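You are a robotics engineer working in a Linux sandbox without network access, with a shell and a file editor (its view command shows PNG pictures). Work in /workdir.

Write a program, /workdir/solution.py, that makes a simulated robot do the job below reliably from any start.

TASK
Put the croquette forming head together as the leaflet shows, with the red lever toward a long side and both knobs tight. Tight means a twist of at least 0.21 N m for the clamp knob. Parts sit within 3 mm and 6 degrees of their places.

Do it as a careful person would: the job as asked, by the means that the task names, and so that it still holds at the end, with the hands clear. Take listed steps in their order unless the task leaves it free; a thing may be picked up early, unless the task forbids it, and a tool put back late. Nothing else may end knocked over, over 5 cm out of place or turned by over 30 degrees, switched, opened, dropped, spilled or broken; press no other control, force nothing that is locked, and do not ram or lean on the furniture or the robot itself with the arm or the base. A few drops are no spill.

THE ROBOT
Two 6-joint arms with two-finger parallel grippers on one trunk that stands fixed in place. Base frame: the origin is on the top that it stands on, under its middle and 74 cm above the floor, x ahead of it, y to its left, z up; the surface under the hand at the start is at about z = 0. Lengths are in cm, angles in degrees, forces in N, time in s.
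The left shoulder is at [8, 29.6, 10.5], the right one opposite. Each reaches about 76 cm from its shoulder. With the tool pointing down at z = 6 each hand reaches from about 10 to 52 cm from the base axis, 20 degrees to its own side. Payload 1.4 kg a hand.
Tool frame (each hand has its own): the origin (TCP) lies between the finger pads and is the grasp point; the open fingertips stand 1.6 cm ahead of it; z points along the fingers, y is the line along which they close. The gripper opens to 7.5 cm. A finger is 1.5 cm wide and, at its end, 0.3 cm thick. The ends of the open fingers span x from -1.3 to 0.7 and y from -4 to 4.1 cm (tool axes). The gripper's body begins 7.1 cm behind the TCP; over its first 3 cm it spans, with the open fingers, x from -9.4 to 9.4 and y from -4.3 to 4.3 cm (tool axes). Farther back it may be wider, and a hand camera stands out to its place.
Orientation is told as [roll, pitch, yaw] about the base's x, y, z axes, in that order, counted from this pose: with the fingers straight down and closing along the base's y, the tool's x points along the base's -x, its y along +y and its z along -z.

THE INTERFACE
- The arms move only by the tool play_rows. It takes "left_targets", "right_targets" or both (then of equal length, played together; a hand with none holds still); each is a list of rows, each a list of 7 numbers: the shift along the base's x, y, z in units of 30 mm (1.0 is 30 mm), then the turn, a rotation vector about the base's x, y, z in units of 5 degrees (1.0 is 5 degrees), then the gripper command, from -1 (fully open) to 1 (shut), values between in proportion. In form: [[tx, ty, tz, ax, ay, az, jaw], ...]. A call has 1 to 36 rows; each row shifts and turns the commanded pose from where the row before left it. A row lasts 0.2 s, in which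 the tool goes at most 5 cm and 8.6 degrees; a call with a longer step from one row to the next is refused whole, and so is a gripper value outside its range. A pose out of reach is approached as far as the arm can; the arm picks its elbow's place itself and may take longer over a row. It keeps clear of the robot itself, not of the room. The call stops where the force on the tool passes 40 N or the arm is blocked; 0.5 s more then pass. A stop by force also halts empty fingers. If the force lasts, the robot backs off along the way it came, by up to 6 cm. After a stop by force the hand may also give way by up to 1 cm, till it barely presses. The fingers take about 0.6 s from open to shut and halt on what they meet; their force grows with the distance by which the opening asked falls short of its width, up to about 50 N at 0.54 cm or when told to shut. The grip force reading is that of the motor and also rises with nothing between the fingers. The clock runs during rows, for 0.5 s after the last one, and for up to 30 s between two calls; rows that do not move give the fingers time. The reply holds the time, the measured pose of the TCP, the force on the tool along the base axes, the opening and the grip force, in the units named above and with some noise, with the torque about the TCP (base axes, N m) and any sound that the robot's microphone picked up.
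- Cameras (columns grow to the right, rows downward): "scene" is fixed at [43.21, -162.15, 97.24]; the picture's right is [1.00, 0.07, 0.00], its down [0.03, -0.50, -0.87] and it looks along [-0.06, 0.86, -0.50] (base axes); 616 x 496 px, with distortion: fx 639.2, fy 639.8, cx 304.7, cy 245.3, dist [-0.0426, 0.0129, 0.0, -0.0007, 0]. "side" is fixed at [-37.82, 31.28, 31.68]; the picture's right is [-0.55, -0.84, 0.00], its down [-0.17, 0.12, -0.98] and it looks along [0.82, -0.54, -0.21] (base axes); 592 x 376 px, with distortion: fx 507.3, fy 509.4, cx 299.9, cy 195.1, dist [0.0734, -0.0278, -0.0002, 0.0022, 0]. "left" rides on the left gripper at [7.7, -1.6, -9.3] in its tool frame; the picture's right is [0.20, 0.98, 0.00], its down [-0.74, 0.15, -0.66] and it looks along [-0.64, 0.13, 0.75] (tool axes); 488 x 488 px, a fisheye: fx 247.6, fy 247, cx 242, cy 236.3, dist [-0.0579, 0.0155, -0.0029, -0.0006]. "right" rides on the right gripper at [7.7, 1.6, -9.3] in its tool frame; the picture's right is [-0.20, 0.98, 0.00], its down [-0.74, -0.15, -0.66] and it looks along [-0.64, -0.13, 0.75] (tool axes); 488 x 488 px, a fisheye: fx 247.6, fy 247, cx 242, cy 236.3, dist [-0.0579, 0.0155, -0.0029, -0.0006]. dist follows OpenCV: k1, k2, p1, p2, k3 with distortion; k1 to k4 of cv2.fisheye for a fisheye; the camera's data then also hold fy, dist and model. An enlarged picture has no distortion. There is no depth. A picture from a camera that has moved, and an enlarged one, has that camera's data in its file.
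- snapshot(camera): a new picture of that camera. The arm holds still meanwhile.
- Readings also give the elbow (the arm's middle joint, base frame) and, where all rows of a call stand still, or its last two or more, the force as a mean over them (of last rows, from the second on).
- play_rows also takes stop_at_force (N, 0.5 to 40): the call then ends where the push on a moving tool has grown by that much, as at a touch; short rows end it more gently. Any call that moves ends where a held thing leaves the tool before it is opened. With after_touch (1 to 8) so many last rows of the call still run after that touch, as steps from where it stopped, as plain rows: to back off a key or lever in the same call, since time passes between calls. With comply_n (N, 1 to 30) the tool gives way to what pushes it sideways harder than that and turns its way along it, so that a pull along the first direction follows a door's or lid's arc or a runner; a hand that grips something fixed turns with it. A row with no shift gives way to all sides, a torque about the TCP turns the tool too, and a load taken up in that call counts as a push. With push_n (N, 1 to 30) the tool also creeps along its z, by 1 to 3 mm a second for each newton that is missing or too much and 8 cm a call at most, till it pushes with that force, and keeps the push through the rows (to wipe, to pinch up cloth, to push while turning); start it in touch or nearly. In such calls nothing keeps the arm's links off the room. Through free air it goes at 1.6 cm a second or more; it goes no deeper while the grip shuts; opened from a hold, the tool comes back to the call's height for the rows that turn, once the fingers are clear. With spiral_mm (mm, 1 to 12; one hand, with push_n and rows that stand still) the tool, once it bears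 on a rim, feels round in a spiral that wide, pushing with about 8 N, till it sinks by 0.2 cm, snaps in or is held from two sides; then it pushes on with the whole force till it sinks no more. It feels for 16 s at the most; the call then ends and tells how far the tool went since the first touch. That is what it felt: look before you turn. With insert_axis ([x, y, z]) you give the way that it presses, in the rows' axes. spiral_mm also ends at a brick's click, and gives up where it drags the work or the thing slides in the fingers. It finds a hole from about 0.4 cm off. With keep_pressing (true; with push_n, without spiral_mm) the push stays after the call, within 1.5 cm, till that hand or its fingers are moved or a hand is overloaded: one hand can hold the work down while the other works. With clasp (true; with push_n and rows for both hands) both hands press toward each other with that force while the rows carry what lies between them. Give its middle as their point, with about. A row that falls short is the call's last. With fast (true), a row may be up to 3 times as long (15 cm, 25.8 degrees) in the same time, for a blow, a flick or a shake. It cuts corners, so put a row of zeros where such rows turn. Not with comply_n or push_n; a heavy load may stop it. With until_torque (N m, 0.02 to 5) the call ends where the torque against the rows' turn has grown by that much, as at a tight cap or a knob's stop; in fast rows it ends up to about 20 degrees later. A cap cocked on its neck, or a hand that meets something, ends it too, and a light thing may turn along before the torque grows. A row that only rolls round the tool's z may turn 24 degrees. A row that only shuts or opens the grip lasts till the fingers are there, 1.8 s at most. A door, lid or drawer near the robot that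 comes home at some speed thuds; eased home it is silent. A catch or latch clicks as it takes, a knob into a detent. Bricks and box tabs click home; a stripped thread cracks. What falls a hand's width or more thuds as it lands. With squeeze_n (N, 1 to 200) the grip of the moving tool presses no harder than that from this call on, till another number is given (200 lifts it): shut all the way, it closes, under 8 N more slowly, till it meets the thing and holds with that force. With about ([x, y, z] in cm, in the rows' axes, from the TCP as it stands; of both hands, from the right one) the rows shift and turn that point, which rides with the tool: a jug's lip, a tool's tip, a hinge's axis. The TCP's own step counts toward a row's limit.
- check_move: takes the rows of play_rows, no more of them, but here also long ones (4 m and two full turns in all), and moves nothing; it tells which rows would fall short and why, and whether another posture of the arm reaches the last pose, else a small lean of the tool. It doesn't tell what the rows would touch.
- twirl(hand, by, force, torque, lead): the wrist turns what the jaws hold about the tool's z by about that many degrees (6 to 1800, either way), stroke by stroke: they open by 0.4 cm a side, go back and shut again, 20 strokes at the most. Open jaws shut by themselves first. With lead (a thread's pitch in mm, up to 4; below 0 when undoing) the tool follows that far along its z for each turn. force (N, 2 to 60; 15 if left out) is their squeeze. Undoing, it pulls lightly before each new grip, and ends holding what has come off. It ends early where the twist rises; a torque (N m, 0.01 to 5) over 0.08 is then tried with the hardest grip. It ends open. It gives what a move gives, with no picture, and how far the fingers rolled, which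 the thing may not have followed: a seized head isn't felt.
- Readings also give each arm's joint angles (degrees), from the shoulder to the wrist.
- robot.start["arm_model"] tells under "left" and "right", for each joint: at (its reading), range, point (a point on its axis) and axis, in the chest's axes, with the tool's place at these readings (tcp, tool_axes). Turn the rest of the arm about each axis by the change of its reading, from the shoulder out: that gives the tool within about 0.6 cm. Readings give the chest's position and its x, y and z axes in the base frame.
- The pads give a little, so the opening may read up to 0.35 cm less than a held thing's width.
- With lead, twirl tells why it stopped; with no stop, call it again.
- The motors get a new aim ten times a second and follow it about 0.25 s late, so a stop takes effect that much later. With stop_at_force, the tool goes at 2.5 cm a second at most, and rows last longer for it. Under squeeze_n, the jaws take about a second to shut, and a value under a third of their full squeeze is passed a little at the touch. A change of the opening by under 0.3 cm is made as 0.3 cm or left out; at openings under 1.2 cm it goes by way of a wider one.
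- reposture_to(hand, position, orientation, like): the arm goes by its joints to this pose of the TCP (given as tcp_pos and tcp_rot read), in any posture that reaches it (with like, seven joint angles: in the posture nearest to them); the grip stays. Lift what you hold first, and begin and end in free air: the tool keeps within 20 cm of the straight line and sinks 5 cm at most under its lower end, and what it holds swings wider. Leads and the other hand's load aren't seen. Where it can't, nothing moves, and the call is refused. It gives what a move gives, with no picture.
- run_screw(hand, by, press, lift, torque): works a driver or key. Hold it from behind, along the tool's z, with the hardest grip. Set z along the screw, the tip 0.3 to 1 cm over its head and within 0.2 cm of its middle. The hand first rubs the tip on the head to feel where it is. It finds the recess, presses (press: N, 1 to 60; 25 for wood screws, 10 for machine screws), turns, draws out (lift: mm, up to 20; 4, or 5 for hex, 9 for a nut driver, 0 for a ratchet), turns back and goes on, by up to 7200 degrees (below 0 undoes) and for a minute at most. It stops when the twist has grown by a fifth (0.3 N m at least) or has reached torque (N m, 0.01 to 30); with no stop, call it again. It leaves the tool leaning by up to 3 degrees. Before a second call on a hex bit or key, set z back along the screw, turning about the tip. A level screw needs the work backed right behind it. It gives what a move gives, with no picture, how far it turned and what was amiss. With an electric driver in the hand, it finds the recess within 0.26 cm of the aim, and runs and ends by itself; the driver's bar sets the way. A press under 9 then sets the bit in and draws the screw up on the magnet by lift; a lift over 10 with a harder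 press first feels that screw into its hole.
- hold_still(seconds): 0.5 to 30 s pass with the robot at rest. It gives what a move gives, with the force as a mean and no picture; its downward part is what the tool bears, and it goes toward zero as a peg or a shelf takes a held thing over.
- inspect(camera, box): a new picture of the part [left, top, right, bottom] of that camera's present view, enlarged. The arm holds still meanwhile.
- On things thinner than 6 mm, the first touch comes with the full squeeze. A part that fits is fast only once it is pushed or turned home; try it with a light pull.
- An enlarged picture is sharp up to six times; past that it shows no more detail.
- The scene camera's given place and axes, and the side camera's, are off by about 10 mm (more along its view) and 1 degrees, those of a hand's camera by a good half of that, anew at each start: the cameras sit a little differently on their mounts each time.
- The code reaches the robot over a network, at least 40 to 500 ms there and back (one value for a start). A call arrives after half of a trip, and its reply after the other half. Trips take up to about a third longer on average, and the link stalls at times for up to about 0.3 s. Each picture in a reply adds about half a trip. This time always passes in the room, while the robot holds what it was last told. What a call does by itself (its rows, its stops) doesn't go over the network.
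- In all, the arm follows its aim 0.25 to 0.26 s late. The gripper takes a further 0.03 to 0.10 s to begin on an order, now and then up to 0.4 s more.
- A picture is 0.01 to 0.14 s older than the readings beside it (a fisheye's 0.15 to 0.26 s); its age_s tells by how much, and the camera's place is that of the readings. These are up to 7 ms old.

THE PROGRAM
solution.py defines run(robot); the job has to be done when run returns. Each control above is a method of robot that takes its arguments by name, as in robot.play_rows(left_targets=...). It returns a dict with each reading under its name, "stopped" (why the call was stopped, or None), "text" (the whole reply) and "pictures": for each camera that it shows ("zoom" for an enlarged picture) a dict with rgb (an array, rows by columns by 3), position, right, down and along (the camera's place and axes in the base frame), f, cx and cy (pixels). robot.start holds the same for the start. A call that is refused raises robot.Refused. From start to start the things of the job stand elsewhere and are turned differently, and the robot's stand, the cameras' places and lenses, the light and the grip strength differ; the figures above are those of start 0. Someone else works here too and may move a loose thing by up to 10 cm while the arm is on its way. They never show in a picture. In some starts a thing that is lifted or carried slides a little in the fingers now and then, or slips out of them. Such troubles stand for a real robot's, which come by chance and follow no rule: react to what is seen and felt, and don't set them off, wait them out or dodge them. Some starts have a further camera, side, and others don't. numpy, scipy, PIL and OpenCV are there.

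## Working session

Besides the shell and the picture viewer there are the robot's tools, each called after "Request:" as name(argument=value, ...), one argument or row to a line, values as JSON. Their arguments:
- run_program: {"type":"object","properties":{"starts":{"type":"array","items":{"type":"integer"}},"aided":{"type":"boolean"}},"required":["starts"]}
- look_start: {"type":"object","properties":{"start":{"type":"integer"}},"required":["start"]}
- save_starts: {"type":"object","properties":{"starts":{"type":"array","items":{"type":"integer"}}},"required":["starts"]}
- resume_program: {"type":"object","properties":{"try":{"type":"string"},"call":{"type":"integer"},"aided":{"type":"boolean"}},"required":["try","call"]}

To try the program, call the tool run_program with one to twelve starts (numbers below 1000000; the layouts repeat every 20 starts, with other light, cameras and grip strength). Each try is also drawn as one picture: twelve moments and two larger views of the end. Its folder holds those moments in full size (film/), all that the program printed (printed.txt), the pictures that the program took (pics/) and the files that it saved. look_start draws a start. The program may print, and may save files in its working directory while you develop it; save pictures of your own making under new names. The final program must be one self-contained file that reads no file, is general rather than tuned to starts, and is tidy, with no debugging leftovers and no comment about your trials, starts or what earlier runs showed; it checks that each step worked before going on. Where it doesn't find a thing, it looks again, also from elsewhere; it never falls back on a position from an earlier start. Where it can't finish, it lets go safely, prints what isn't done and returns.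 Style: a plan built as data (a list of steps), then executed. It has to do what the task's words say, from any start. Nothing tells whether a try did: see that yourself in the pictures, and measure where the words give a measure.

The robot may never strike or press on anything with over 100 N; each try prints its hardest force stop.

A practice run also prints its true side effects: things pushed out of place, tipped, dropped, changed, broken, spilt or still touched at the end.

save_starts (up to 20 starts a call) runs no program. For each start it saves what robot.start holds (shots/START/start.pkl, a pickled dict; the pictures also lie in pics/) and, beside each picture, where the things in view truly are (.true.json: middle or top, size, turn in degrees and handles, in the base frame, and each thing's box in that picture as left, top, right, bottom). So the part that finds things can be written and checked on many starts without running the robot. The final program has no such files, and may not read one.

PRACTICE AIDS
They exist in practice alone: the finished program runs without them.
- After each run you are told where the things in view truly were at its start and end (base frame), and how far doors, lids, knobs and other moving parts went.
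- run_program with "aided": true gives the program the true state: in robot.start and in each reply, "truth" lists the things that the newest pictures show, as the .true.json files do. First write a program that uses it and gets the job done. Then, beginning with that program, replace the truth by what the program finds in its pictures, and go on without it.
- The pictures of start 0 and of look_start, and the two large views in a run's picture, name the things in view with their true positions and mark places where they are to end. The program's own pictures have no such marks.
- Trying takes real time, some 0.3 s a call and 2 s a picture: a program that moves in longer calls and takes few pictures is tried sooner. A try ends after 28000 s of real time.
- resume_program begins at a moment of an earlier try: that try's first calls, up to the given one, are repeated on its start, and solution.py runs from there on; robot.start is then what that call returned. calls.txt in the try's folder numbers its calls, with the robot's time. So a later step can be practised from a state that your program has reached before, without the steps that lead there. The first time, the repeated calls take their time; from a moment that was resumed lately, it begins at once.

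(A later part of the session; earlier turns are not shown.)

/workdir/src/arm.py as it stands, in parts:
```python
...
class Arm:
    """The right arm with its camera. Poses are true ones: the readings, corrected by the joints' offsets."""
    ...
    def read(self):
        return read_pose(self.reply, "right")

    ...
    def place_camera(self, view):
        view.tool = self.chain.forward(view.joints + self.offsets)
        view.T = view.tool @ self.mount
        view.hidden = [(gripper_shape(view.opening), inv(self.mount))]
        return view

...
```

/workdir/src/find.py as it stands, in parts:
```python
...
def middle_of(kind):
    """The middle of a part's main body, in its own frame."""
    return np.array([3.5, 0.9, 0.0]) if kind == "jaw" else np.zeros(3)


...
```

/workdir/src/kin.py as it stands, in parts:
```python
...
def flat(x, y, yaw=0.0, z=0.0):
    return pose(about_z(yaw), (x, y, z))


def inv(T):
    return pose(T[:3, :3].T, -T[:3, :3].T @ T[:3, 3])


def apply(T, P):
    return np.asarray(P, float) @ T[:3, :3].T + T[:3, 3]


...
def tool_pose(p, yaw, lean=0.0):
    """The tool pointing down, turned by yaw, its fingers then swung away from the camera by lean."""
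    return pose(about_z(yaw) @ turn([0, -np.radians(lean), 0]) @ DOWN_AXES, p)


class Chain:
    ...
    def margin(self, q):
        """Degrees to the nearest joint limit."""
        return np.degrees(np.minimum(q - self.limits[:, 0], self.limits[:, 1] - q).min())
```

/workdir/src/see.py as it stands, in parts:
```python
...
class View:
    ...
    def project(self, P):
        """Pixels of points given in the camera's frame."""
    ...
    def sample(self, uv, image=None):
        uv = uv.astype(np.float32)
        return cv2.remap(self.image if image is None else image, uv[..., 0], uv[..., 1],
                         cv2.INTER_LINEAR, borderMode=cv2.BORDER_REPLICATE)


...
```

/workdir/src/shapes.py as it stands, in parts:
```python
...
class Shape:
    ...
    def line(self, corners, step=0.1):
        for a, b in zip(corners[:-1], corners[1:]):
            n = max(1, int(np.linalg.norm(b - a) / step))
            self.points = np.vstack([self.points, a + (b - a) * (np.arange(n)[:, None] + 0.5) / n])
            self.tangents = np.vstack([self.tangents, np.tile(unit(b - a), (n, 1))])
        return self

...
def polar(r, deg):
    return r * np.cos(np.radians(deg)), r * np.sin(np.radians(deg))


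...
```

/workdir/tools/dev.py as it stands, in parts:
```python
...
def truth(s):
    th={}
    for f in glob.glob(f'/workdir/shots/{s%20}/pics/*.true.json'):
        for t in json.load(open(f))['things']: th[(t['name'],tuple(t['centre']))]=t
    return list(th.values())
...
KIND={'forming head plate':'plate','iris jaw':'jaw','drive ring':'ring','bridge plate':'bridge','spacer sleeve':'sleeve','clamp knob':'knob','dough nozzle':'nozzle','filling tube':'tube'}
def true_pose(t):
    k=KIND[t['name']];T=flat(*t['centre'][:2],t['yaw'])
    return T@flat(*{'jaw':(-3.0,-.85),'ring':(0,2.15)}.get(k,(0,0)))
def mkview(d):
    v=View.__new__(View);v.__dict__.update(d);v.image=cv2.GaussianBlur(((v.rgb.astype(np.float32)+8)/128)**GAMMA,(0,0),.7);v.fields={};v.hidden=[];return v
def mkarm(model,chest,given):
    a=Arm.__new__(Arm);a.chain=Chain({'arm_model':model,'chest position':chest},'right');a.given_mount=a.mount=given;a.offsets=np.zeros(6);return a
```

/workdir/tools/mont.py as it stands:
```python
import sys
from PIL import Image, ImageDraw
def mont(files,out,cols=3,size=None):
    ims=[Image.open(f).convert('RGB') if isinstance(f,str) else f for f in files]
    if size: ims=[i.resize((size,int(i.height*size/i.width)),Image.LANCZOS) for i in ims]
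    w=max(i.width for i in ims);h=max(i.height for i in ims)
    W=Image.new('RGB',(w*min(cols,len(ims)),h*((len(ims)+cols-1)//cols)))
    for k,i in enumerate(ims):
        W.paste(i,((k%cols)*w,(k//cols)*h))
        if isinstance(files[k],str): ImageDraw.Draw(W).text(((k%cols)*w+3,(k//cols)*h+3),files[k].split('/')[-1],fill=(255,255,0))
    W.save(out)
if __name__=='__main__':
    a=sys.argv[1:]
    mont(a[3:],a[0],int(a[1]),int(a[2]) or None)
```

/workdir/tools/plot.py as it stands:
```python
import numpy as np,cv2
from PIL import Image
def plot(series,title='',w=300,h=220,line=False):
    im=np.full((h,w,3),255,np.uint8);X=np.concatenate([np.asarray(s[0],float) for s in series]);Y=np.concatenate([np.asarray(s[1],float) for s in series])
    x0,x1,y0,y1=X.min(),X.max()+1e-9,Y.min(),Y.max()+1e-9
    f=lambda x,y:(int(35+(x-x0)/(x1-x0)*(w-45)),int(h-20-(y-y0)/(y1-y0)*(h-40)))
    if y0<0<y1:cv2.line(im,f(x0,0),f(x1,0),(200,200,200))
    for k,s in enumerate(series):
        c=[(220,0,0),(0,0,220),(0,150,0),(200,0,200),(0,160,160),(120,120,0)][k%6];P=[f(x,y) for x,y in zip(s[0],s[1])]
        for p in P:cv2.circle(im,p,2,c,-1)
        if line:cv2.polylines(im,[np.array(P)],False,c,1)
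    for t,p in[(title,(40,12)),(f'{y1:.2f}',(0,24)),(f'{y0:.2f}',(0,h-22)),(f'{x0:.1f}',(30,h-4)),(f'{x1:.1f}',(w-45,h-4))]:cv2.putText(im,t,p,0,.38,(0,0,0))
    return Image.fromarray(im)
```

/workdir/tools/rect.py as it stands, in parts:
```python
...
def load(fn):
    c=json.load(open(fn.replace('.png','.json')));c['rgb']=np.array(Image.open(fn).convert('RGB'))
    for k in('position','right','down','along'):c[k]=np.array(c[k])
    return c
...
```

```bash
cd /workdir && cat src/find.py src/arm.py
```

```text
# ---------------------------------------------------------------- finding things on the table

FACES = {"plate": PLATE_TOP, "ring": RING_TOP, "bridge": BRIDGE_TOP, "jaw": JAW_TOP,
         "nozzle": NOZZLE_TOP, "sleeve": SLEEVE_TOP, "knob": KNOB_TOP, "tube": TUBE_TOP}
PERIODS = {"plate": 180, "ring": 360, "bridge": 180, "jaw": 360}
LYING = np.array([0.6, 0.6, 0.2, 0.008, 0.008, 0.1])


def middle_of(kind):
    """The middle of a part's main body, in its own frame."""
    return np.array([3.5, 0.9, 0.0]) if kind == "jaw" else np.zeros(3)


def about_middle(kind, T):
    """A part as a body around its middle, and that middle's pose."""
    shift = pose(p=middle_of(kind))
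    return [(SHAPES[kind], inv(shift))], T @ shift


class Overhead:
    """A picture redrawn as the level z would look from straight above."""

    def __init__(self, view, z=1.4, centre=None, half=36.0, cell=0.15, steepest=66):
        self.view, self.z, self.cell, self.eye = view, z, cell, view.T[:3, 3]
        self.corner = (self.eye[:2] if centre is None else centre[:2]) - half
        self.n = 4 * int(half / cell / 2)
        P = self.places(np.stack(np.meshgrid(np.arange(self.n), np.arange(self.n)), -1))
        seen = apply(inv(view.T), P)
        uv = view.project(seen)
        self.image = view.sample(uv)
        clear = view.clear(seen[2::4, 2::4].reshape(-1, 3), 0.2).reshape(self.n // 4, -1)
        self.valid = cv2.resize(clear.astype(np.float32), None, fx=4, fy=4) > 0.9
        self.valid &= unit(self.eye - P)[..., 2] > np.cos(np.radians(steepest))
        self.fields = {}

    def places(self, cells):
        return np.concatenate([self.corner + self.cell * cells, np.full(cells.shape[:-1] + (1,), self.z)], -1)

    def field(self, blur, stride):
        if (blur, stride) not in self.fields:
            field = edge_directions(128 * self.image ** (0.5 / GAMMA), blur) * self.valid
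            self.fields[blur, stride] = np.ascontiguousarray(field[:, ::stride, ::stride], np.float32)
        return self.fields[blur, stride]

    def matches(self, kind, most, least=0.3, slack=0.0):
        """The likeliest poses of an upright part, by the edges of its top face, as (score, pose)."""
        shape, top = SHAPES[kind], FACES[kind]
        on_face = np.nonzero(np.abs(shape.points[:, 2] - top) < 0.03)[0]
        on_face = on_face[np.linspace(0, len(on_face) - 1, 90 if kind in PERIODS else 48).astype(int)]
        points, tangents = shape.points[on_face] - middle_of(kind), shape.tangents[on_face]
        scale = (self.eye[2] - self.z) / (self.eye[2] - top)
        stride = 2 if kind in PERIODS else 1
        field = self.field(2 * stride + round(slack / self.cell), stride)
        yaws = np.arange(0, PERIODS[kind], 7.5 if kind == "jaw" else 4) if kind in PERIODS else [0.0]
        pad, n = int(12 * scale / self.cell / stride), field.shape[1]
        field = np.pad(field, ((0, 0), (pad, pad), (pad, pad)))
        best, best_yaw = np.zeros((n, n), np.float32), np.zeros((n, n))
        for yaw in yaws:
            R = about_z(yaw)
            at = np.round(points @ R.T * scale / self.cell / stride).astype(int) + pad
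            normal = tangents @ (about_z(90) @ R).T
            total = np.zeros((n, n), np.float32)
            for k, (x, y, _) in zip(direction_index(normal), at):
                total += field[k, y:y + n, x:x + n]
            best_yaw[total > best] = yaw
            best = np.maximum(best, total)
        best /= len(points)
        found = []
        while len(found) < most and best.max() > least:
            y, x = np.unravel_index(best.argmax(), best.shape)
            p = self.eye + (self.places(stride * np.array([x, y])) - self.eye) / scale
            found.append((float(best[y, x]), flat(p[0], p[1], best_yaw[y, x]) @ pose(p=-middle_of(kind))))
            cv2.circle(best, (int(x), int(y)), int(1.2 / self.cell / stride), 0, -1)
        return found


def fit_part(view, kind, T, spread=LYING, others=(), reach=6):
    """Refine a part's pose T (base frame) in one picture."""
    bodies, middle = about_middle(kind, T)
    eye = inv(view.T)
    fit = fit_edges(view, bodies, eye @ middle, spread, [(s, eye @ B) for s, B in others], reach)
    return fit._replace(X=view.T @ fit.X @ bodies[0][1])


# ---------------------------------------------------------------- the arm

class Trouble(Exception):
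    """A step did not go as it should."""


class Relief:
    """The height of whatever stands on the table, cell by cell."""

    CELL, CORNER, SIZE = 0.25, np.array([-30.0, -90.0]), (580, 520)

    def __init__(self, bodies, floor=0.0):
        self.heights, self.grown = np.full(self.SIZE, floor, np.float32), {}
        slabs = [(T[2, 3] + s.z1, apply(T, np.c_[s.outline, np.zeros(len(s.outline))])) for shape, T in bodies for s in shape.slabs]
        for top, outline in sorted(slabs, key=lambda s: s[0]):
            cells = np.round((outline[:, :2] - self.CORNER) / self.CELL * 16).astype(np.int32)
            cv2.fillPoly(self.heights, [cells], max(float(top), floor), shift=4)

    def clearance(self, P, margin):
        """How far the points are above everything within the margin around them."""
        if margin not in self.grown:
            size = 2 * round(margin / self.CELL) + 1
            self.grown[margin] = cv2.dilate(self.heights, cv2.getStructuringElement(cv2.MORPH_ELLIPSE, (size, size)))
        ij = np.clip(((P[:, :2] - self.CORNER) / self.CELL + 0.5).astype(int), 0, np.array(self.SIZE[::-1]) - 1)
        return float((P[:, 2] - self.grown[margin][ij[:, 1], ij[:, 0]]).min())


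def read_pose(reply, side):
    turned = Rotation.from_euler("xyz", reply[side + "_tcp_rot"], degrees=True).as_matrix()
    return pose(turned @ DOWN_AXES, reply[side + "_tcp_pos"])


def rows_along(poses, jaw):
    return [[*map(float, np.r_[(B[:3, 3] - A[:3, 3]) / 3, np.degrees(turn_of(B[:3, :3] @ A[:3, :3].T)) / 5, jaw])]
            for A, B in zip(poses[:-1], poses[1:])]


def between(A, B, t):
    return pose(turn(t * turn_of(B[:3, :3] @ A[:3, :3].T)) @ A[:3, :3], A[:3, 3] + t * (B[:3, 3] - A[:3, 3]))


def paced(poses, speed):
    """The path through the poses as one pose per row, eased at both ends; speed is in cm per row."""
    steps = [max(np.linalg.norm(B[:3, 3] - A[:3, 3]) / speed, np.linalg.norm(gap(A, B)[3:]) / np.radians(7.0))
             for A, B in zip(poses[:-1], poses[1:])]
    ends = np.r_[0, np.cumsum(steps)]
    if ends[-1] < 1e-6:
        return poses[-1:]
    n = int(np.ceil(ends[-1] + 1.2))
    shares = np.minimum(1.0, 0.4 * np.minimum(np.arange(n) + 1, n - np.arange(n)))
    places = np.interp(np.cumsum(shares) / shares.sum() * ends[-1], ends, np.arange(len(ends)))
    legs = np.minimum(places.astype(int), len(poses) - 2)
    return [between(poses[i], poses[i + 1], at - i) for i, at in zip(legs, places)]


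class Arm:
    """The right arm with its camera. Poses are true ones: the readings, corrected by the joints' offsets."""

    SHAKE = np.radians([1.0, 1.0, -1.0, 1.0, 1.0, 1.0])

    def __init__(self, robot):
        self.robot, self.reply = robot, robot.start
        self.chain = Chain(robot.start, "right")
        self.aim = self.read()
        self.given_mount = inv(self.aim) @ View(robot.start["pictures"]["right"]).read
        self.mount, self.offsets = self.given_mount, np.zeros(6)
        self.asked = FULL_OPENING

    def read(self):
        return read_pose(self.reply, "right")

    def true(self, read):
        return self.chain.forward(self.chain.inverse(read) + self.offsets)

    def tool(self):
        return self.true(self.read())

    def goal(self):
        return self.true(self.aim)

    def opening(self):
        return self.reply["right_grip_width"]

    def joints(self, T):
        q = self.chain.inverse(T)
        return None if q is None else q - self.offsets

    def margin(self, T):
        q = self.joints(T)
        return -90.0 if q is None else self.chain.margin(q)

    def polar(self, p):
        """Azimuth and distance of a point from the arm's base."""
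        x, y = p[:2] - self.chain.base[:2]
        return np.degrees(np.arctan2(y, x)), np.hypot(x, y)

    def station(self, azimuth, radius, z, lean=0.0, spin=0.0):
        T = tool_pose(self.chain.base + np.r_[polar(radius, azimuth), z], azimuth, lean)
        return T @ pose(about_z(-spin))

    def within_reach(self, T):
        """T, leaned outward as far as it takes to reach it."""
        across = about_z(self.polar(T[:3, 3])[0])[:, 1]
        for lean in range(0, 40):
            leaned = pose(turn(-np.radians(lean) * across) @ T[:3, :3], T[:3, 3])
            if self.margin(leaned) > 1.5:
                return leaned
        raise Trouble("a pose is out of reach")

    def play_joints(self, path, **options):
        if any(q is None for q in path):
            raise Trouble("a pose is out of reach")
        poses = [self.aim] + [self.chain.forward(q) for q in path]
        rows = rows_along(poses, np.clip(1 - 2 * self.asked / FULL_OPENING, -1, 1))
        for i in range(0, len(rows), 36):
            try:
                self.reply = self.robot.play_rows(right_targets=rows[i:i + 36], **options)
            except self.robot.Refused as refusal:
                raise Trouble(f"a move was refused ({refusal})") from None
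            self.aim = poses[min(i + 36, len(rows))]
            if self.reply["stopped"]:
                self.aim = self.read()
                raise Trouble(f"the arm stopped ({self.reply['stopped']})")

    def play(self, poses, **options):
        self.play_joints([self.joints(T) for T in poses], **options)

    def move(self, T, speed=1.0):
        self.play(paced([self.goal(), T], speed))

    def grip(self, opening, **options):
        self.asked = opening
        self.play([self.goal()], **options)

    def settle(self, T, drop=0.0):
        """Come to rest at T, from drop above it; a fading shake takes the friction out of the joints."""
        above = raised(T, drop)
        path = [self.joints(P) for P in paced([self.goal(), above], 1.0)]
        if path[-1] is not None:
            path += [path[-1] + self.SHAKE * size * (-1) ** k for k, size in enumerate(np.linspace(0.9, 0, 12))]
        path += [self.joints(P) for P in paced([above, T, T], 0.3) + [T]]
        self.play_joints(path)
        self.aim = between(self.aim, self.read(), 0.8)

    def route(self, stops, relief, points):
        """Poses along the joints' way through the stops, each high enough to clear everything."""
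        poses = []
        for a, b in zip(stops[:-1], stops[1:]):
            n = 2 + int(np.degrees(np.abs((b - a) * [2, 1, 1, 1, 1, 0.7]).max()) / 3)
            poses += [self.chain.forward(q + self.offsets) for q in np.linspace(a, b, n)]
        lifts = np.zeros(len(poses))
        for _ in range(3):
            lack = np.array([0.8 - relief.clearance(apply(T, points), 1.25) for T in poses]).clip(0)
            lack = (lack - 0.4 * np.abs(np.arange(len(lack)) - np.arange(len(lack))[:, None]).__sub__(1).clip(0)).max(1)
            lifts += lack
            if lifts.max() > 12:
                return None
            if lack.max() < 0.1:
                break
            try:
                poses = [self.within_reach(raised(T, lift)) for T, lift in zip(poses, lack)]
            except Trouble:
                return None
        return poses

    def travel(self, T, relief, load=np.zeros((0, 3)), speed=3.0):
        """Go up, across and down to T; load holds points on what is carried (tool frame)."""
        points = np.vstack([hand_points(round(max(self.asked, self.opening()), 1)), load])
        a, b = self.joints(self.goal()), self.joints(T)
        if b is None:
            raise Trouble("a pose is out of reach")
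        hub = self.joints(self.station(20, 28, 12))[:5]
        for stops in ([a, b], [a, np.r_[hub, a[5]], np.r_[hub, b[5]], b]):
            way = self.route(stops, relief, points)
            if way:
                self.play(paced([self.goal(), way[0]], 1.5) + paced(way, speed) + paced([way[-1], T], 1.5) + [T])
                return
        raise Trouble("no clear way")

    def look(self, box=None):
        """A picture from the hand's camera: the whole, or the part box enlarged."""
        if box is None:
            view = View(self.robot.snapshot(camera="right")["pictures"]["right"])
        else:
            view = View(self.robot.inspect(camera="right", box=[int(v) for v in box])["pictures"]["zoom"])
        view.joints, view.opening = self.chain.inverse(view.read @ inv(self.given_mount)), self.opening()
        return self.place_camera(view)

    def place_camera(self, view):
        view.tool = self.chain.forward(view.joints + self.offsets)
        view.T = view.tool @ self.mount
        view.hidden = [(gripper_shape(view.opening), inv(self.mount))]
        return view

    def calibrate(self, sightings, fingers, plate):
        """Fit the joints' offsets and the camera's mount to sightings of the plate and of the fingers."""
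        def weights(fit, floor):
            return np.linalg.cholesky(np.linalg.inv(np.linalg.inv(fit.info + 1e-3 * np.eye(6)) + np.diag(np.square(floor)))).T

        plate_weights = [weights(fit, [0.12, 0.12, 0.12, 0.004, 0.004, 0.004]) for _, fit in sightings]
        finger_weights = [weights(fit, [0.01, 0.01, 0.01, 0.002, 0.002, 0.002]) for fit in fingers]

        def misses(x):
            mount, placed = nudge(self.given_mount, x[6:12]), plate @ flat(*x[12:])
            parts = [x[:6] / np.radians([1, 3, 3, 3, 3, 3]), x[6:9] / 0.5, x[9:12] / 0.01]
            parts += [W @ gap(fit.X, inv(mount)) for fit, W in zip(fingers, finger_weights)]
            parts += [W @ gap(fit.X, inv(self.chain.forward(q + x[:6]) @ mount) @ placed)
                      for (q, fit), W in zip(sightings, plate_weights)]
            return np.concatenate(parts)

        x = least_squares(misses, np.zeros(15), loss="soft_l1", f_scale=2.0, x_scale="jac").x
        self.offsets, self.mount = x[:6], nudge(self.given_mount, x[6:12])
        return plate @ flat(*x[12:])


def park_left_arm(robot):
    """Swing the left arm out to its own side, where it is in nobody's way."""
    chain = Chain(robot.start, "left")
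    start = read_pose(robot.start, "left")
    parked = tool_pose(chain.base + np.r_[polar(25, 85), 14], 85)
    way = [chain.forward(q) for q in np.linspace(chain.inverse(start), chain.inverse(parked), 12)]
    robot.play_rows(left_targets=rows_along([start] + paced(way, 3.5), -1.0))
```

```bash
cd /workdir && cat src/exp7.py src/log.py tools/dev.py tools/t11.py tools/t12.py; ls shots/2 shots/2/pics; cat shots/2/pics/*scene.true.json | head -c 3500
```

```text
import pickle
np.set_printoptions(precision=2,suppress=True,linewidth=200)
LOOSE=[1.5,1.5,1.5,.08,.08,.1]
def run(robot):
    park_left_arm(robot);arm=Arm(robot);rel=Relief([],7.5);views=[]
    def visit(*a,box=None):
        arm.travel(arm.within_reach(arm.station(*a)),rel);v=arm.look(box);v.tag=a;views.append(v);return v
    arm.asked=6;visit(15,24,13,-20,box=(124,170,364,410))
    arm.asked=4;visit(-20,24,13,-15,box=(124,170,364,410))
    arm.asked=.6;arm.grip(.6)
    for a in[(-20,24,13,-15),(15,24,13,-15),(48,24,13,-15),(74,24,13,-15),(68,36,12,0),(42,36,12,0),(15,36,12,0),(-15,36,12,0)]:visit(*a)
    best=None
    for v in views[2:]:
        for sc,T in Overhead(v).matches('plate',2,.3,slack=.8):
            f=fit_part(v,'plate',fit_part(v,'plate',T,LOOSE,reach=14).X,LOOSE)
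            if f.count>=400 and(best is None or f.share>best.share):best=f
    az,r=arm.polar(best.X[:3,3]);print(best.share,az,r)
    for a in[(az,r-10,11.5,0,0),(az+10,r-6,11.5,0,-60),(az-12,r-6,11.5,0,60),(az,r+2,11.5,20,0),(az+14,r+1,11.5,10,-100),(az-14,r+1,11.5,10,100),(az,r+3,15,30,0),(az,r-14,12,-25,0),(az,r,11.5,0,-20)]:
        visit(*a,box=(104,30,384,310))
    for a in[(-18,54,14,20),(2,54,14,20),(18,50,14,20)]:visit(*a)
    for v in views:v.image=v.fields=v.hidden=None
    pickle.dump(([v.__dict__ for v in views],best.X,robot.start['arm_model'],robot.start['chest position'],arm.given_mount),open('views.pkl','wb'))
import pickle as _pk, time as _time
class Log:
    def __init__(s,robot): s.r=robot; s.start=robot.start; s.log=[('start',{},s.strip(robot.start))]; s.Refused=robot.Refused; s.n=0
    def strip(s,r):
        d=dict(r); d['pictures']={k:{a:b for a,b in p.items() if a!='rgb'} for k,p in r.get('pictures',{}).items()}; return d
    def __getattr__(s,n):
        def f(**k):
            r=getattr(s.r,n)(**k); s.log.append((n,k,s.strip(r))); return r
        return f
    def save(s): _pk.dump(s.log,open('log.pkl','wb'))
import json,pickle,glob,sys,os
sys.path.insert(0,'/workdir/tools')
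for _f in ['kin','shapes','see','find','arm']: exec(open(f'/workdir/src/{_f}.py').read())
from PIL import Image
from mont import mont
np.set_printoptions(precision=3,suppress=True,linewidth=200)
def loadpic(fn):
    c=json.load(open(fn.replace('.png','.json')));c['rgb']=np.array(Image.open(fn).convert('RGB'));return c
def truth(s):
    th={}
    for f in glob.glob(f'/workdir/shots/{s%20}/pics/*.true.json'):
        for t in json.load(open(f))['things']: th[(t['name'],tuple(t['centre']))]=t
    return list(th.values())
def draw(view,items,scale=2,im=None):
    im=cv2.resize(view.rgb,None,fx=scale,fy=scale,interpolation=cv2.INTER_CUBIC) if im is None else im
    for k,(bodies,X,*rest) in enumerate(items):
        e=Edges(view,bodies,X,rest[0] if rest else (),most=900)
        if len(e.P)==0: continue
        for u in (view.project(apply(X,e.P))+.5)*scale-.5:
            cv2.circle(im,(int(round(u[0]*16)),int(round(u[1]*16))),10,[(255,0,0),(0,255,255),(255,0,255),(0,255,0)][k%4],-1,cv2.LINE_AA,4)
    return Image.fromarray(im)
I4=np.eye(4)
KIND={'forming head plate':'plate','iris jaw':'jaw','drive ring':'ring','bridge plate':'bridge','spacer sleeve':'sleeve','clamp knob':'knob','dough nozzle':'nozzle','filling tube':'tube'}
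def true_pose(t):
    k=KIND[t['name']];T=flat(*t['centre'][:2],t['yaw'])
    return T@flat(*{'jaw':(-3.0,-.85),'ring':(0,2.15)}.get(k,(0,0)))
def mkview(d):
    v=View.__new__(View);v.__dict__.update(d);v.image=cv2.GaussianBlur(((v.rgb.astype(np.float32)+8)/128)**GAMMA,(0,0),.7);v.fields={};v.hidden=[];return v
def mkarm(model,chest,given):
    a=Arm.__new__(Arm);a.chain=Chain({'arm_model':model,'chest position':chest},'right');a.given_mount=a.mount=given;a.offsets=np.zeros(6);return a
exec(open('/workdir/tools/dev.py').read())
import time
LOOSE=[1.5,1.5,1.5,.08,.08,.1]
ims=[]
for s in(2,8):
    vs,P,model,chest,given=pickle.load(open(f'/workdir/runs/011_start{s}/views.pkl','rb'));arm=mkarm(model,chest,given);vs=[arm.place_camera(mkview(d)) for d in vs]
    F=[]
    for v in vs[:2]:
        v.hidden=[];B=[(finger_outline(v.opening),I4)];X=inv(given)
        X,sc=best_shift(v,B,X,lattice((1.2,.15),(1.2,.15),(1.2,.3),None,None,None),blur=4)
        f=fit_edges(v,B,X,[.6,.6,.6,.01,.01,.01],reach=14,prior=inv(given));F.append(f);print('finger',round(sc,2),round(f.share,2),gap(given,inv(f.X))*[1,1,1,57,57,57])
    S=[];P=flat(P[0,3],P[1,3],yaw_of(P))
    for rnd in range(2):
        S=[]
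        for v in vs[2:]:
            arm.place_camera(v);X=inv(v.T)@P;B=[(SHAPES['plate'],I4)]
            if rnd==0:X,_=best_shift(v,B,X,lattice((2.4,.3),(2.4,.3),None,None,None,(.09,.03)),blur=4)
            f=fit_edges(v,B,fit_edges(v,B,X,LOOSE,reach=16).X,LOOSE,reach=6)
            if f.share>.5 and f.count>=500:S.append((v.joints,f))
        P=arm.calibrate(S,F,P);print(len(S),'off',np.degrees(arm.offsets),'mount',gap(given,arm.mount)*[1,1,1,57,57,57])
    E=np.array([gap(arm.chain.forward(q+arm.offsets)@arm.mount,P@inv(f.X)) for q,f in S]);print('rms',E.std(0)*[1,1,1,57,57,57])
    TR=[(KIND[t['name']],true_pose(t)) for t in truth(s) if t['name'] in KIND];G=P@inv([T for k,T in TR if k=='plate'][0]);
    if abs(yaw_of(G))>90:P=P@flat(0,0,180);G=P@inv([T for k,T in TR if k=='plate'][0])
    print('gauge',G[:3,3],yaw_of(G))
    pickle.dump((arm.offsets,arm.mount,P,G),open(f'/workdir/runs/011_start{s}/cal.pkl','wb'))
    acc=np.zeros((440,440,3));W=np.zeros((440,440))
    for v in vs[2:]:
        arm.place_camera(v)
        if v.fisheye is None:continue
        o=Overhead(v,0,np.array([38.,-15]),55,.25,72);d=np.linalg.norm(o.places(np.stack(np.meshgrid(np.arange(440),np.arange(440)),-1))-o.eye,axis=2);w=o.valid/d**8
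        acc+=w[...,None]*(128*o.image**.5-8);W+=w
    im=(acc/(W[...,None]+1e-30)).clip(0,255).astype(np.uint8);cv2.circle(im,(int((0+17)/.25),int((0+70)/.25)),18,(255,0,0))
    ims.append(Image.fromarray(im.transpose(1,0,2)[::-1,::-1].copy()).resize((880,880)))
mont(ims,'/tmp/a.png',2)
exec(open('/workdir/tools/dev.py').read())
import time
from plot import plot
rows=[];SETS=[]
for s in(2,8):
    vs,P,model,chest,given=pickle.load(open(f'/workdir/runs/011_start{s}/views.pkl','rb'));arm=mkarm(model,chest,given)
    arm.offsets,arm.mount,P,G=pickle.load(open(f'/workdir/runs/011_start{s}/cal.pkl','rb'))
    SETS.append((s,[arm.place_camera(mkview(d)) for d in vs if d['fisheye'] is not None],G,P))
D=pickle.load(open('/workdir/tools/cal005.pkl','rb'))
for s in D:
    fs=[f for f in sorted(glob.glob(f'/workdir/runs/005_start{s}/pics/*_right.png')) if '000_' not in f];vs=[]
    P=[true_pose(t) for t in truth(s) if t['name']=='forming head plate'][0]
    for f,o in list(zip(fs,D[s]['obs']))[::3]:
        v=View(loadpic(f));v.T=P@inv(o['X']);v.hidden=[(gripper_shape(7.5),inv(D[s]['TC']))];vs.append(v)
    SETS.append((s,vs,I4,P))
def colour(v,k,T):
    sh=SHAPES[k];top=FACES[k];sl=max(sh.slabs,key=lambda s:(abs(s.z1-top)<.05,s.radius))
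    g=np.stack(np.meshgrid(*[np.linspace(-sl.radius,sl.radius,21)]*2),-1).reshape(-1,2)+sl.middle;g=g[sl.inside(g)>.1]
    Pp=apply(inv(v.T)@T,np.c_[g,np.full(len(g),top)]);Pp=Pp[v.clear(Pp)]
    return np.median(v.sample(v.project(Pp)[None],v.rgb)[0],0) if len(Pp) else np.zeros(3)
for s,vs,G,P in SETS:
    TR=[(KIND[t['name']],G@true_pose(t)) for t in truth(s) if t['name'] in KIND];t=time.time()
    for i,v in enumerate(vs):
        o=Overhead(v)
        for k in FACES:
            for sc,T in o.matches(k,{'jaw':9,'plate':1,'ring':2,'bridge':2}.get(k,6),.3):
                f=fit_part(v,k,T);d=[np.linalg.norm(apply(f.X,middle_of(k))[:2]-apply(U,middle_of(k))[:2])+(abs(wrap(yaw_of(f.X)-yaw_of(U),PERIODS[k]))>8 if k in PERIODS else 0)*9 for kk,U in TR if kk==k]
                near=min((np.linalg.norm(apply(f.X,middle_of(k))[:2]-apply(U,middle_of(kk))[:2])-{'plate':10,'ring':8,'bridge':8,'jaw':3}.get(kk,2),kk) for kk,U in TR)
                rows.append((s,i,k,sc,f.share,f.count,min(d),int(np.argmin(d)),colour(v,k,f.X),near[1] if near[0]<0 else '-',f.X[:2,3],np.linalg.norm(f.X[:3,3]-v.T[:3,3])))
    print(s,(time.time()-t)/len(vs))
pickle.dump(rows,open('/tmp/rows.pkl','wb'))
ims=[]
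for k in FACES:
    R=[r for r in rows if r[2]==k]
    grp=[[r for r in R if r[6]<1.2],[r for r in R if r[6]>=1.2 and r[9]=='-'],[r for r in R if r[6]>=1.2 and r[9]!='-']]
    ims.append(plot([([r[3] for r in g],[r[4] for r in g]) for g in grp],k+' share/score',380,300));print(k,'err',np.percentile([r[6] for r in grp[0]],[50,90]))
for k in ('nozzle','sleeve','knob','tube'):
    R=[r for r in rows if r[2]==k and r[4]>.35]
    grp=[[r for r in R if r[6]<1.2],[r for r in R if r[6]>=1.2 and r[9]=='-'],[r for r in R if r[6]>=1.2 and r[9]!='-']]
    ims.append(plot([([np.log((r[8][0]+5)/(r[8][2]+5)) for r in g],[np.log((r[8][1]+5)**2/(r[8][2]+5)/(r[8][0]+5))/2 for r in g]) for g in grp],k+' green/(red-blue)',380,300))
mont(ims,'/tmp/a.png',4)
shots/2:
pics
start.pkl

shots/2/pics:
000_left.json
000_left.png
000_left.true.json
000_right.json
000_right.png
000_right.true.json
000_scene.json
000_scene.png
000_scene.true.json
000_side.json
000_side.png
000_side.true.json
{"time_s": 0.0, "things": [{"name": "forming head plate", "centre": [38.0, -13.6, 3.6], "size": [19.0, 13.0, 7.2], "yaw": -56.0, "tilt": 0, "foot_top_z": [0.0, 7.2], "box": [230, 244, 338, 325]}, {"name": "iris jaw", "centre": [19.2, -8.4, 1.5], "size": [5.6, 5.5, 3.0], "yaw": 74.0, "tilt": 0, "foot_top_z": [0.0, 3.0], "box": [309, 207, 331, 230]}, {"name": "iris jaw", "centre": [24.2, 13.9, 1.5], "size": [5.6, 5.5, 3.0], "yaw": 123.0, "tilt": 0, "foot_top_z": [0.0, 3.0], "box": [408, 230, 437, 251]}, {"name": "iris jaw", "centre": [20.2, 6.0, 1.5], "size": [5.6, 5.5, 3.0], "yaw": -125.0, "tilt": 0, "foot_top_z": [0.0, 3.0], "box": [371, 211, 394, 235]}, {"name": "iris jaw", "centre": [12.4, -17.8, 1.5], "size": [5.6, 5.5, 3.0], "yaw": -93.0, "tilt": 0, "foot_top_z": [0.0, 3.0], "box": [272, 178, 295, 200]}, {"name":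 "iris jaw", "centre": [34.7, 8.2, 1.5], "size": [5.6, 5.5, 3.0], "yaw": -38.0, "tilt": 0, "foot_top_z": [0.0, 3.0], "box": [374, 272, 403, 295]}, {"name": "iris jaw", "centre": [27.7, -0.3, 1.5], "size": [5.6, 5.5, 3.0], "yaw": 39.0, "tilt": 0, "foot_top_z": [0.0, 3.0], "box": [346, 239, 368, 265]}, {"name": "drive ring", "centre": [59.6, -24.7, 1.7], "size": [11.2, 15.5, 3.4], "yaw": 125.0, "tilt": 0, "foot_top_z": [0.0, 3.4], "box": [168, 339, 231, 419]}, {"name": "bridge plate", "centre": [22.7, -25.8, 0.5], "size": [18.8, 5.6, 1.0], "yaw": 49.0, "tilt": 0, "foot_top_z": [0.0, 1.0], "box": [213, 195, 270, 249]}, {"name": "dough nozzle", "centre": [66.9, -10.6, 1.7], "size": [4.0, 4.0, 3.4], "yaw": 17.0, "tilt": 0, "foot_top_z": [0.0, 3.4], "box": [261, 413, 286, 441]}, {"name": "filling tube", "centre": [31.8, -27.3, 2.2], "size": [2.4, 2.4, 4.4], "yaw": -80.0, "tilt": 0, "foot_top_z": [0.0, 4.4], "box": [220, 237, 230, 256]}, {"name": "spacer sleeve", "centre": [40.1, -39.0, 1.6], "size": [1.8, 1.7, 3.2], "yaw": -29.0, "tilt": 0, "foot_top_z": [0.0, 3.2], "box": [154, 274, 166, 284]}, {"name": "spacer sleeve", "centre": [47.5, -40.7, 1.6], "size": [1.8, 1.7, 3.2], "yaw": -107.0, "tilt": 0, "foot_top_z": [0.0, 3.2], "box": [132, 298, 146, 314]}, {"name": "clamp knob", "centre": [42.1, 2.6, 0.9], "size": [3.0, 3.0, 1.8], "yaw": -163.0, "tilt": 0, "foot_top_z": [0.0, 1.8], "box": [355, 300, 371, 317]}, {"name": "clamp knob", "centre": [49.3, -1.3, 0.9], "size": [3.0, 3.0, 1.8], "yaw": 59.0, "tilt": 0, "foot_top_z": [0.0, 1.8], "box": [331, 331, 348, 349]}, {"name": "forming head leaflet", "centre": [53.9, 15.5, 13.3], "size": [42.0, 19.3, 26.5], "yaw": -46.0, "tilt": 0, "foot_top_z": [0.0, 26.5], "box": [305, 253, 594, 501]}]}
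```

View /workdir/start0/pics/000_scene.png

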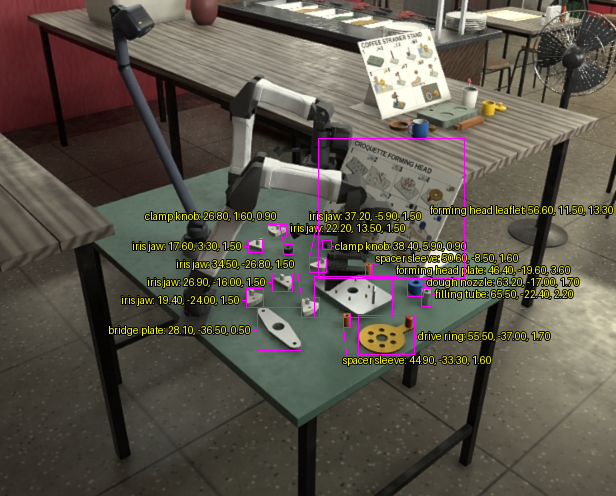

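```bash
cd /workdir && cat > /tmp/l.py <<'E'
exec(open('/workdir/tools/dev.py').read())
for s in range(20):
    T=truth(s);L=[t for t in T if 'leaflet' in t['name']];P=[t for t in T if t['name']=='forming head plate'][0]
    st=pickle.load(open(f'shots/{s}/start.pkl','rb'))
    o=[t['name'] for t in T if t['name'] not in KIND and t['name']!='forming head leaflet']
    l=[t for t in L if t['name']=='forming head leaflet'][0]
    U=flat(*l['centre'][:2],l['yaw'])
    ds=sorted((round(float(-apply(inv(U),true_pose(t)[:3,3]+true_pose(t)[:3,:3]@middle_of(KIND[t['name']]))[1]-9.65),1),KIND[t['name']]) for t in T if t['name'] in KIND)
    print(s,l['centre'],l['size'],l['yaw'],'|',P['centre'][:2],P['yaw'],'L',st['left_tcp_pos'],'R',st['right_tcp_pos'],len([t for t in T if t['name'] in KIND]),o,ds[:2], [d for d in ds if d[1]=='plate'])
E
python3 /tmp/l.py
```

```text
0 [56.6, 11.5, 13.3] [42.0, 19.3, 26.5] -44.0 | [46.4, -19.6] -47.0 L [29.93, 24.28, 12.26] R [39.81, -29.69, 11.8] 15 [] [(6.3, 'nozzle'), (7.0, 'knob')] [(19.8, 'plate')]
1 [53.6, 9.8, 13.3] [42.0, 19.3, 26.5] -45.0 | [42.2, -20.5] -44.0 L [29.81, 24.33, 12.94] R [39.69, -29.64, 11.93] 15 [] [(1.3, 'nozzle'), (7.1, 'sleeve')] [(19.8, 'plate')]
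2 [53.9, 15.5, 13.3] [42.0, 19.3, 26.5] -46.0 | [38.0, -13.6] -56.0 L [30.54, 29.72, 12.46] R [39.76, -29.66, 11.72] 15 [] [(-0.9, 'nozzle'), (5.3, 'knob')] [(22.0, 'plate')]
3 [53.7, 16.9, 13.3] [42.0, 19.3, 26.5] -45.0 | [46.1, -14.4] -117.0 L [29.88, 24.24, 12.11] R [39.83, -29.67, 11.74] 15 [] [(4.1, 'sleeve'), (5.0, 'jaw')] [(17.9, 'plate')]
4 [61.7, 2.1, 13.3] [42.0, 19.3, 26.5] -45.0 | [45.2, -30.2] -43.0 L [30.6, 29.69, 12.45] R [39.83, -29.69, 11.61] 15 [] [(8.5, 'jaw'), (9.2, 'jaw')] [(24.9, 'plate')]
5 [53.6, 16.9, 13.3] [42.0, 19.3, 26.5] -45.0 | [36.1, -13.5] -48.0 L [30.5, 29.7, 12.64] R [39.77, -29.7, 11.83] 15 [] [(5.1, 'tube'), (7.6, 'jaw')] [(24.2, 'plate')]
6 [52.2, 16.5, 13.3] [42.0, 19.3, 26.5] -45.0 | [40.4, -12.4] -40.0 L [23.75, 46.08, 11.36] R [39.68, -29.63, 11.86] 15 [] [(0.8, 'knob'), (5.1, 'tube')] [(19.1, 'plate')]
7 [58.4, 11.7, 13.3] [42.0, 19.3, 26.5] -44.0 | [46.5, -17.2] -37.0 L [30.54, 29.7, 12.57] R [39.85, -29.66, 11.58] 15 [] [(4.3, 'tube'), (5.1, 'nozzle')] [(19.4, 'plate')]
8 [58.6, 10.2, 13.3] [42.0, 19.3, 26.5] -44.0 | [50.6, -18.7] -42.0 L [30.47, 29.68, 13.65] R [19.42, -62.62, 11.69] 15 [] [(1.1, 'knob'), (7.8, 'jaw')] [(16.7, 'plate')]
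9 [53.6, 16.9, 13.3] [42.0, 19.3, 26.5] -45.0 | [42.0, -12.5] -34.0 L [30.3, 29.63, 14.66] R [39.61, -29.66, 11.94] 15 [] [(5.1, 'nozzle'), (5.8, 'jaw')] [(19.3, 'plate')]
10 [54.5, 15.8, 13.3] [42.0, 19.3, 26.5] -45.0 | [39.2, -14.3] -43.0 L [30.53, 29.78, 13.1] R [39.91, -29.66, 11.61] 15 [] [(6.0, 'knob'), (7.2, 'jaw')] [(22.5, 'plate')]
11 [54.1, 15.4, 13.3] [42.0, 19.3, 26.5] -45.0 | [40.6, -12.2] -44.0 L [29.41, 37.58, 11.36] R [39.81, -29.68, 11.81] 15 [] [(4.6, 'knob'), (5.2, 'jaw')] [(19.4, 'plate')]
12 [48.5, 13.3, 13.3] [42.0, 19.3, 26.5] -48.0 | [41.8, -20.0] -45.0 L [29.18, 37.56, 13.92] R [39.73, -29.69, 11.84] 15 [] [(-2.0, 'nozzle'), (2.8, 'knob')] [(17.6, 'plate')]
13 [54.3, 16.5, 13.3] [42.0, 19.3, 26.5] -45.0 | [39.8, -14.0] -48.0 L [30.17, 29.69, 14.35] R [39.51, -29.66, 11.94] 15 [] [(5.3, 'knob'), (7.6, 'knob')] [(22.2, 'plate')]
14 [53.0, 18.2, 13.3] [42.0, 19.3, 26.5] -45.0 | [40.7, -14.0] -48.0 L [29.86, 24.26, 12.4] R [39.69, -29.68, 12.33] 15 [] [(3.1, 'nozzle'), (6.3, 'jaw')] [(21.8, 'plate')]
15 [54.0, 8.1, 13.3] [42.0, 19.3, 26.5] -44.0 | [43.6, -24.4] -40.0 L [29.84, 24.32, 12.6] R [39.73, -29.67, 11.78] 15 [] [(7.9, 'nozzle'), (9.3, 'jaw')] [(21.0, 'plate')]
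16 [50.6, 20.1, 13.3] [42.0, 19.3, 26.5] -46.0 | [40.2, -13.9] -56.0 L [29.79, 24.31, 13.4] R [39.94, -29.65, 11.67] 15 [] [(-2.4, 'sleeve'), (4.1, 'nozzle')] [(21.4, 'plate')]
17 [53.7, 9.8, 13.3] [42.0, 19.3, 26.5] -45.0 | [42.2, -23.0] -51.0 L [29.88, 24.34, 12.25] R [39.91, -29.71, 11.62] 15 [] [(4.8, 'knob'), (6.9, 'nozzle')] [(21.7, 'plate')]
18 [53.8, 9.8, 13.3] [42.0, 19.3, 26.5] -45.0 | [39.4, -22.4] -45.0 L [29.91, 24.31, 11.99] R [39.64, -29.75, 11.94] 15 [] [(-0.2, 'tube'), (4.4, 'knob')] [(23.3, 'plate')]
19 [51.6, 19.5, 13.3] [42.0, 19.3, 26.5] -45.0 | [39.6, -13.5] -49.0 L [29.89, 24.34, 12.55] R [39.71, -29.7, 11.91] 15 [] [(3.8, 'nozzle'), (5.7, 'jaw')] [(22.2, 'plate')]
```

```bash
cd /workdir && cat > /tmp/l.py <<'E'
exec(open('/workdir/tools/dev.py').read())
st=pickle.load(open(f'shots/0/start.pkl','rb'))
class R: start=st
a=Arm(R);print(np.degrees(a.chain.limits))
for z in (2,5,7.5):
  for lean in (0,10,20,30,40,45,50,55):
    row=[]
    for spin in (0,30,60,90,115):
        ok=[r for r in np.arange(5,80,.5) if a.margin(a.chain.base[0]*0+tool_pose(a.chain.base+[r,0,z],spin,lean))>1.5]
        row.append((ok[0],ok[-1]) if ok else None)
    print(z,lean,[tuple(map(float,r)) if r else None for r in row])
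for s in range(20):
    print(s,sorted([(round(float(a.polar(np.array(t['centre']))[1])),KIND[t['name']][:4]) for t in truth(s) if t['name'] in KIND and not 17<a.polar(np.array(t['centre']))[1]<53]))
E
python3 /tmp/l.py; python3 - <<'E'
import sys;sys.path.insert(0,'/workdir/tools')
from PIL import Image
from mont import mont
ims=[Image.open(f'/workdir/shots/{s}/pics/000_scene.png').convert('RGB') for s in (2,3,6,12)]
mont(ims,'/tmp/a.png',2)
E
```

```text
[[-148.  173.]
 [ -88.  118.]
 [  22.  175.]
 [ -88.   88.]
 [   2.  178.]
 [-118.  118.]]
2 0 [(5.0, 46.0), (5.0, 46.5), (5.0, 48.0), (5.0, 50.5), (5.0, 52.5)]
2 10 [(5.0, 50.5), (5.0, 50.5), (5.0, 50.5), (5.0, 50.5), (5.0, 49.5)]
2 20 [(5.0, 55.0), (5.0, 54.5), (5.0, 52.5), (5.0, 50.0), None]
2 30 [(6.0, 59.5), (5.5, 58.0), (5.5, 55.0), (10.5, 49.5), None]
2 40 [(10.5, 63.5), (7.5, 62.0), (9.0, 57.0), (19.5, 48.5), None]
2 45 [(13.0, 66.0), (8.5, 64.0), (11.0, 58.0), (25.0, 47.5), None]
2 50 [(15.0, 67.5), (10.0, 65.5), (13.0, 59.0), (31.0, 46.5), None]
2 55 [(21.5, 69.5), (11.0, 67.5), (15.0, 60.0), (39.0, 44.5), None]
5 0 [(5.0, 44.5), (5.0, 45.0), (5.0, 46.5), (5.0, 48.5), (5.0, 50.5)]
5 10 [(5.0, 49.5), (5.0, 49.5), (5.0, 49.5), (5.0, 48.5), (6.0, 47.5)]
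5 20 [(5.0, 54.0), (5.0, 53.0), (5.0, 51.5), (6.0, 48.5), None]
5 30 [(5.0, 58.5), (6.0, 57.0), (7.0, 53.5), (10.5, 47.5), None]
5 40 [(9.0, 63.0), (8.5, 61.0), (9.0, 56.0), (19.5, 46.5), None]
5 45 [(11.5, 65.0), (9.5, 63.0), (11.0, 57.0), (25.0, 45.0), None]
5 50 [(14.0, 67.0), (10.5, 65.0), (13.0, 58.0), (31.0, 43.5), None]
5 55 [(16.0, 69.0), (11.5, 66.5), (15.0, 59.0), (39.0, 41.0), None]
7.5 0 [(5.0, 43.0), (5.0, 43.5), (5.0, 45.0), (5.0, 47.0), (7.0, 49.0)]
7.5 10 [(5.0, 48.5), (5.0, 48.5), (5.0, 48.0), (6.0, 47.0), (8.0, 45.5)]
7.5 20 [(5.0, 53.0), (5.0, 52.0), (6.0, 50.5), (8.0, 46.5), None]
7.5 30 [(5.0, 57.5), (6.5, 56.0), (8.0, 52.5), (10.5, 45.5), None]
7.5 40 [(7.5, 62.0), (9.0, 60.0), (10.5, 55.0), (19.5, 44.0), None]
7.5 45 [(9.5, 64.0), (10.0, 62.0), (11.5, 56.0), (25.0, 42.5), None]
7.5 50 [(12.5, 66.5), (11.0, 64.0), (13.0, 57.0), (31.0, 40.0), None]
7.5 55 [(15.0, 68.5), (12.0, 66.0), (15.0, 58.5), None, None]
0 [(15, 'jaw'), (59, 'nozz'), (60, 'tube')]
1 [(10, 'jaw'), (61, 'nozz')]
2 [(14, 'jaw'), (54, 'ring'), (64, 'nozz')]
3 [(54, 'slee'), (56, 'knob')]
4 [(56, 'nozz'), (56, 'ring')]
5 [(16, 'jaw'), (55, 'nozz'), (55, 'slee'), (56, 'tube')]
6 [(60, 'knob')]
7 [(12, 'jaw'), (55, 'tube'), (57, 'ring'), (58, 'jaw'), (62, 'nozz')]
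8 [(12, 'jaw'), (57, 'ring'), (69, 'knob')]
9 [(14, 'jaw'), (53, 'knob'), (58, 'nozz')]
10 [(53, 'knob'), (56, 'ring')]
11 [(15, 'jaw'), (56, 'knob')]
12 [(60, 'nozz')]
13 [(54, 'ring')]
14 [(12, 'jaw'), (60, 'nozz')]
15 [(10, 'jaw'), (63, 'slee')]
16 [(15, 'knob'), (54, 'jaw'), (58, 'nozz'), (64, 'slee')]
17 [(12, 'jaw'), (14, 'jaw'), (54, 'knob'), (57, 'ring')]
18 [(13, 'jaw'), (16, 'jaw'), (57, 'nozz'), (64, 'tube')]
19 [(17, 'jaw'), (59, 'nozz')]
```

View /tmp/a.png

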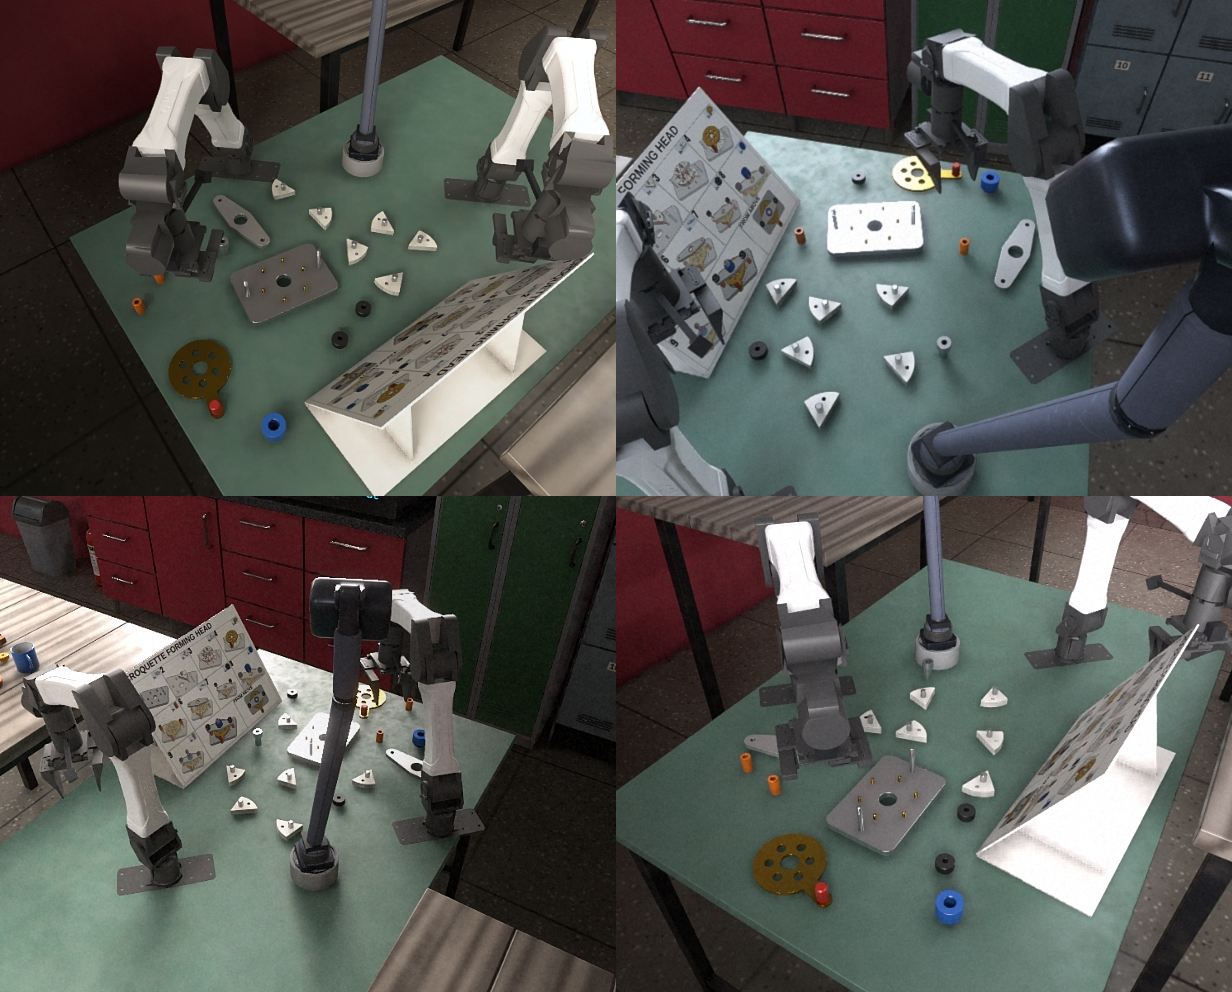

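```bash
cd /workdir && cat > /tmp/l.py <<'E'
exec(open('/workdir/tools/dev.py').read())
ims=[]
for s in (2,8):
    vs,P,model,chest,given=pickle.load(open(f'/workdir/runs/011_start{s}/views.pkl','rb'));arm=mkarm(model,chest,given)
    arm.offsets,arm.mount,P,G=pickle.load(open(f'/workdir/runs/011_start{s}/cal.pkl','rb'))
    l=[t for t in truth(s) if t['name']=='forming head leaflet'][0]
    L=G@flat(*l['centre'][:2],l['yaw'])@flat(0,-9.65)
    V=[arm.place_camera(mkview(d)) for d in vs if d['fisheye'] is not None]
    for i in (5,):
        v=V[i];u,w=np.meshgrid(np.arange(-23,23,.05),np.arange(31,-2,-.05));a=np.radians(27.3)
        Q=apply(inv(v.T)@L,np.stack([u,w*np.sin(a),w*np.cos(a)],-1));im=v.sample(v.project(Q),v.rgb).copy()
        for k in range(-20,21,5):cv2.putText(im,str(k),(int((k+23)*20),655),0,.4,(255,0,0));cv2.line(im,(int((k+23)*20),625),(int((k+23)*20),645),(255,0,0))
        for k in range(0,31,2):cv2.putText(im,str(k),(12,int((31-k)*20)),0,.4,(255,0,0));cv2.line(im,(0,int((31-k)*20)),(35,int((31-k)*20)),(255,0,0))
        ims.append(Image.fromarray(im))
    if s==8: ims+= [Image.fromarray(np.vstack([np.hstack([cv2.resize(V[i].rgb,(306,306)) for i in r]) for r in ((1,2,3),(4,5,6))]))]
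    print([(t['name'],t['centre']) for t in truth(8) if 'knob' in t['name']])
mont(ims,'/tmp/a.png',2)
E
python3 /tmp/l.py
```

```text
[('clamp knob', [38.4, -39.1, 0.9]), ('clamp knob', [74.1, -19.7, 0.9])]
[('clamp knob', [38.4, -39.1, 0.9]), ('clamp knob', [74.1, -19.7, 0.9])]
```

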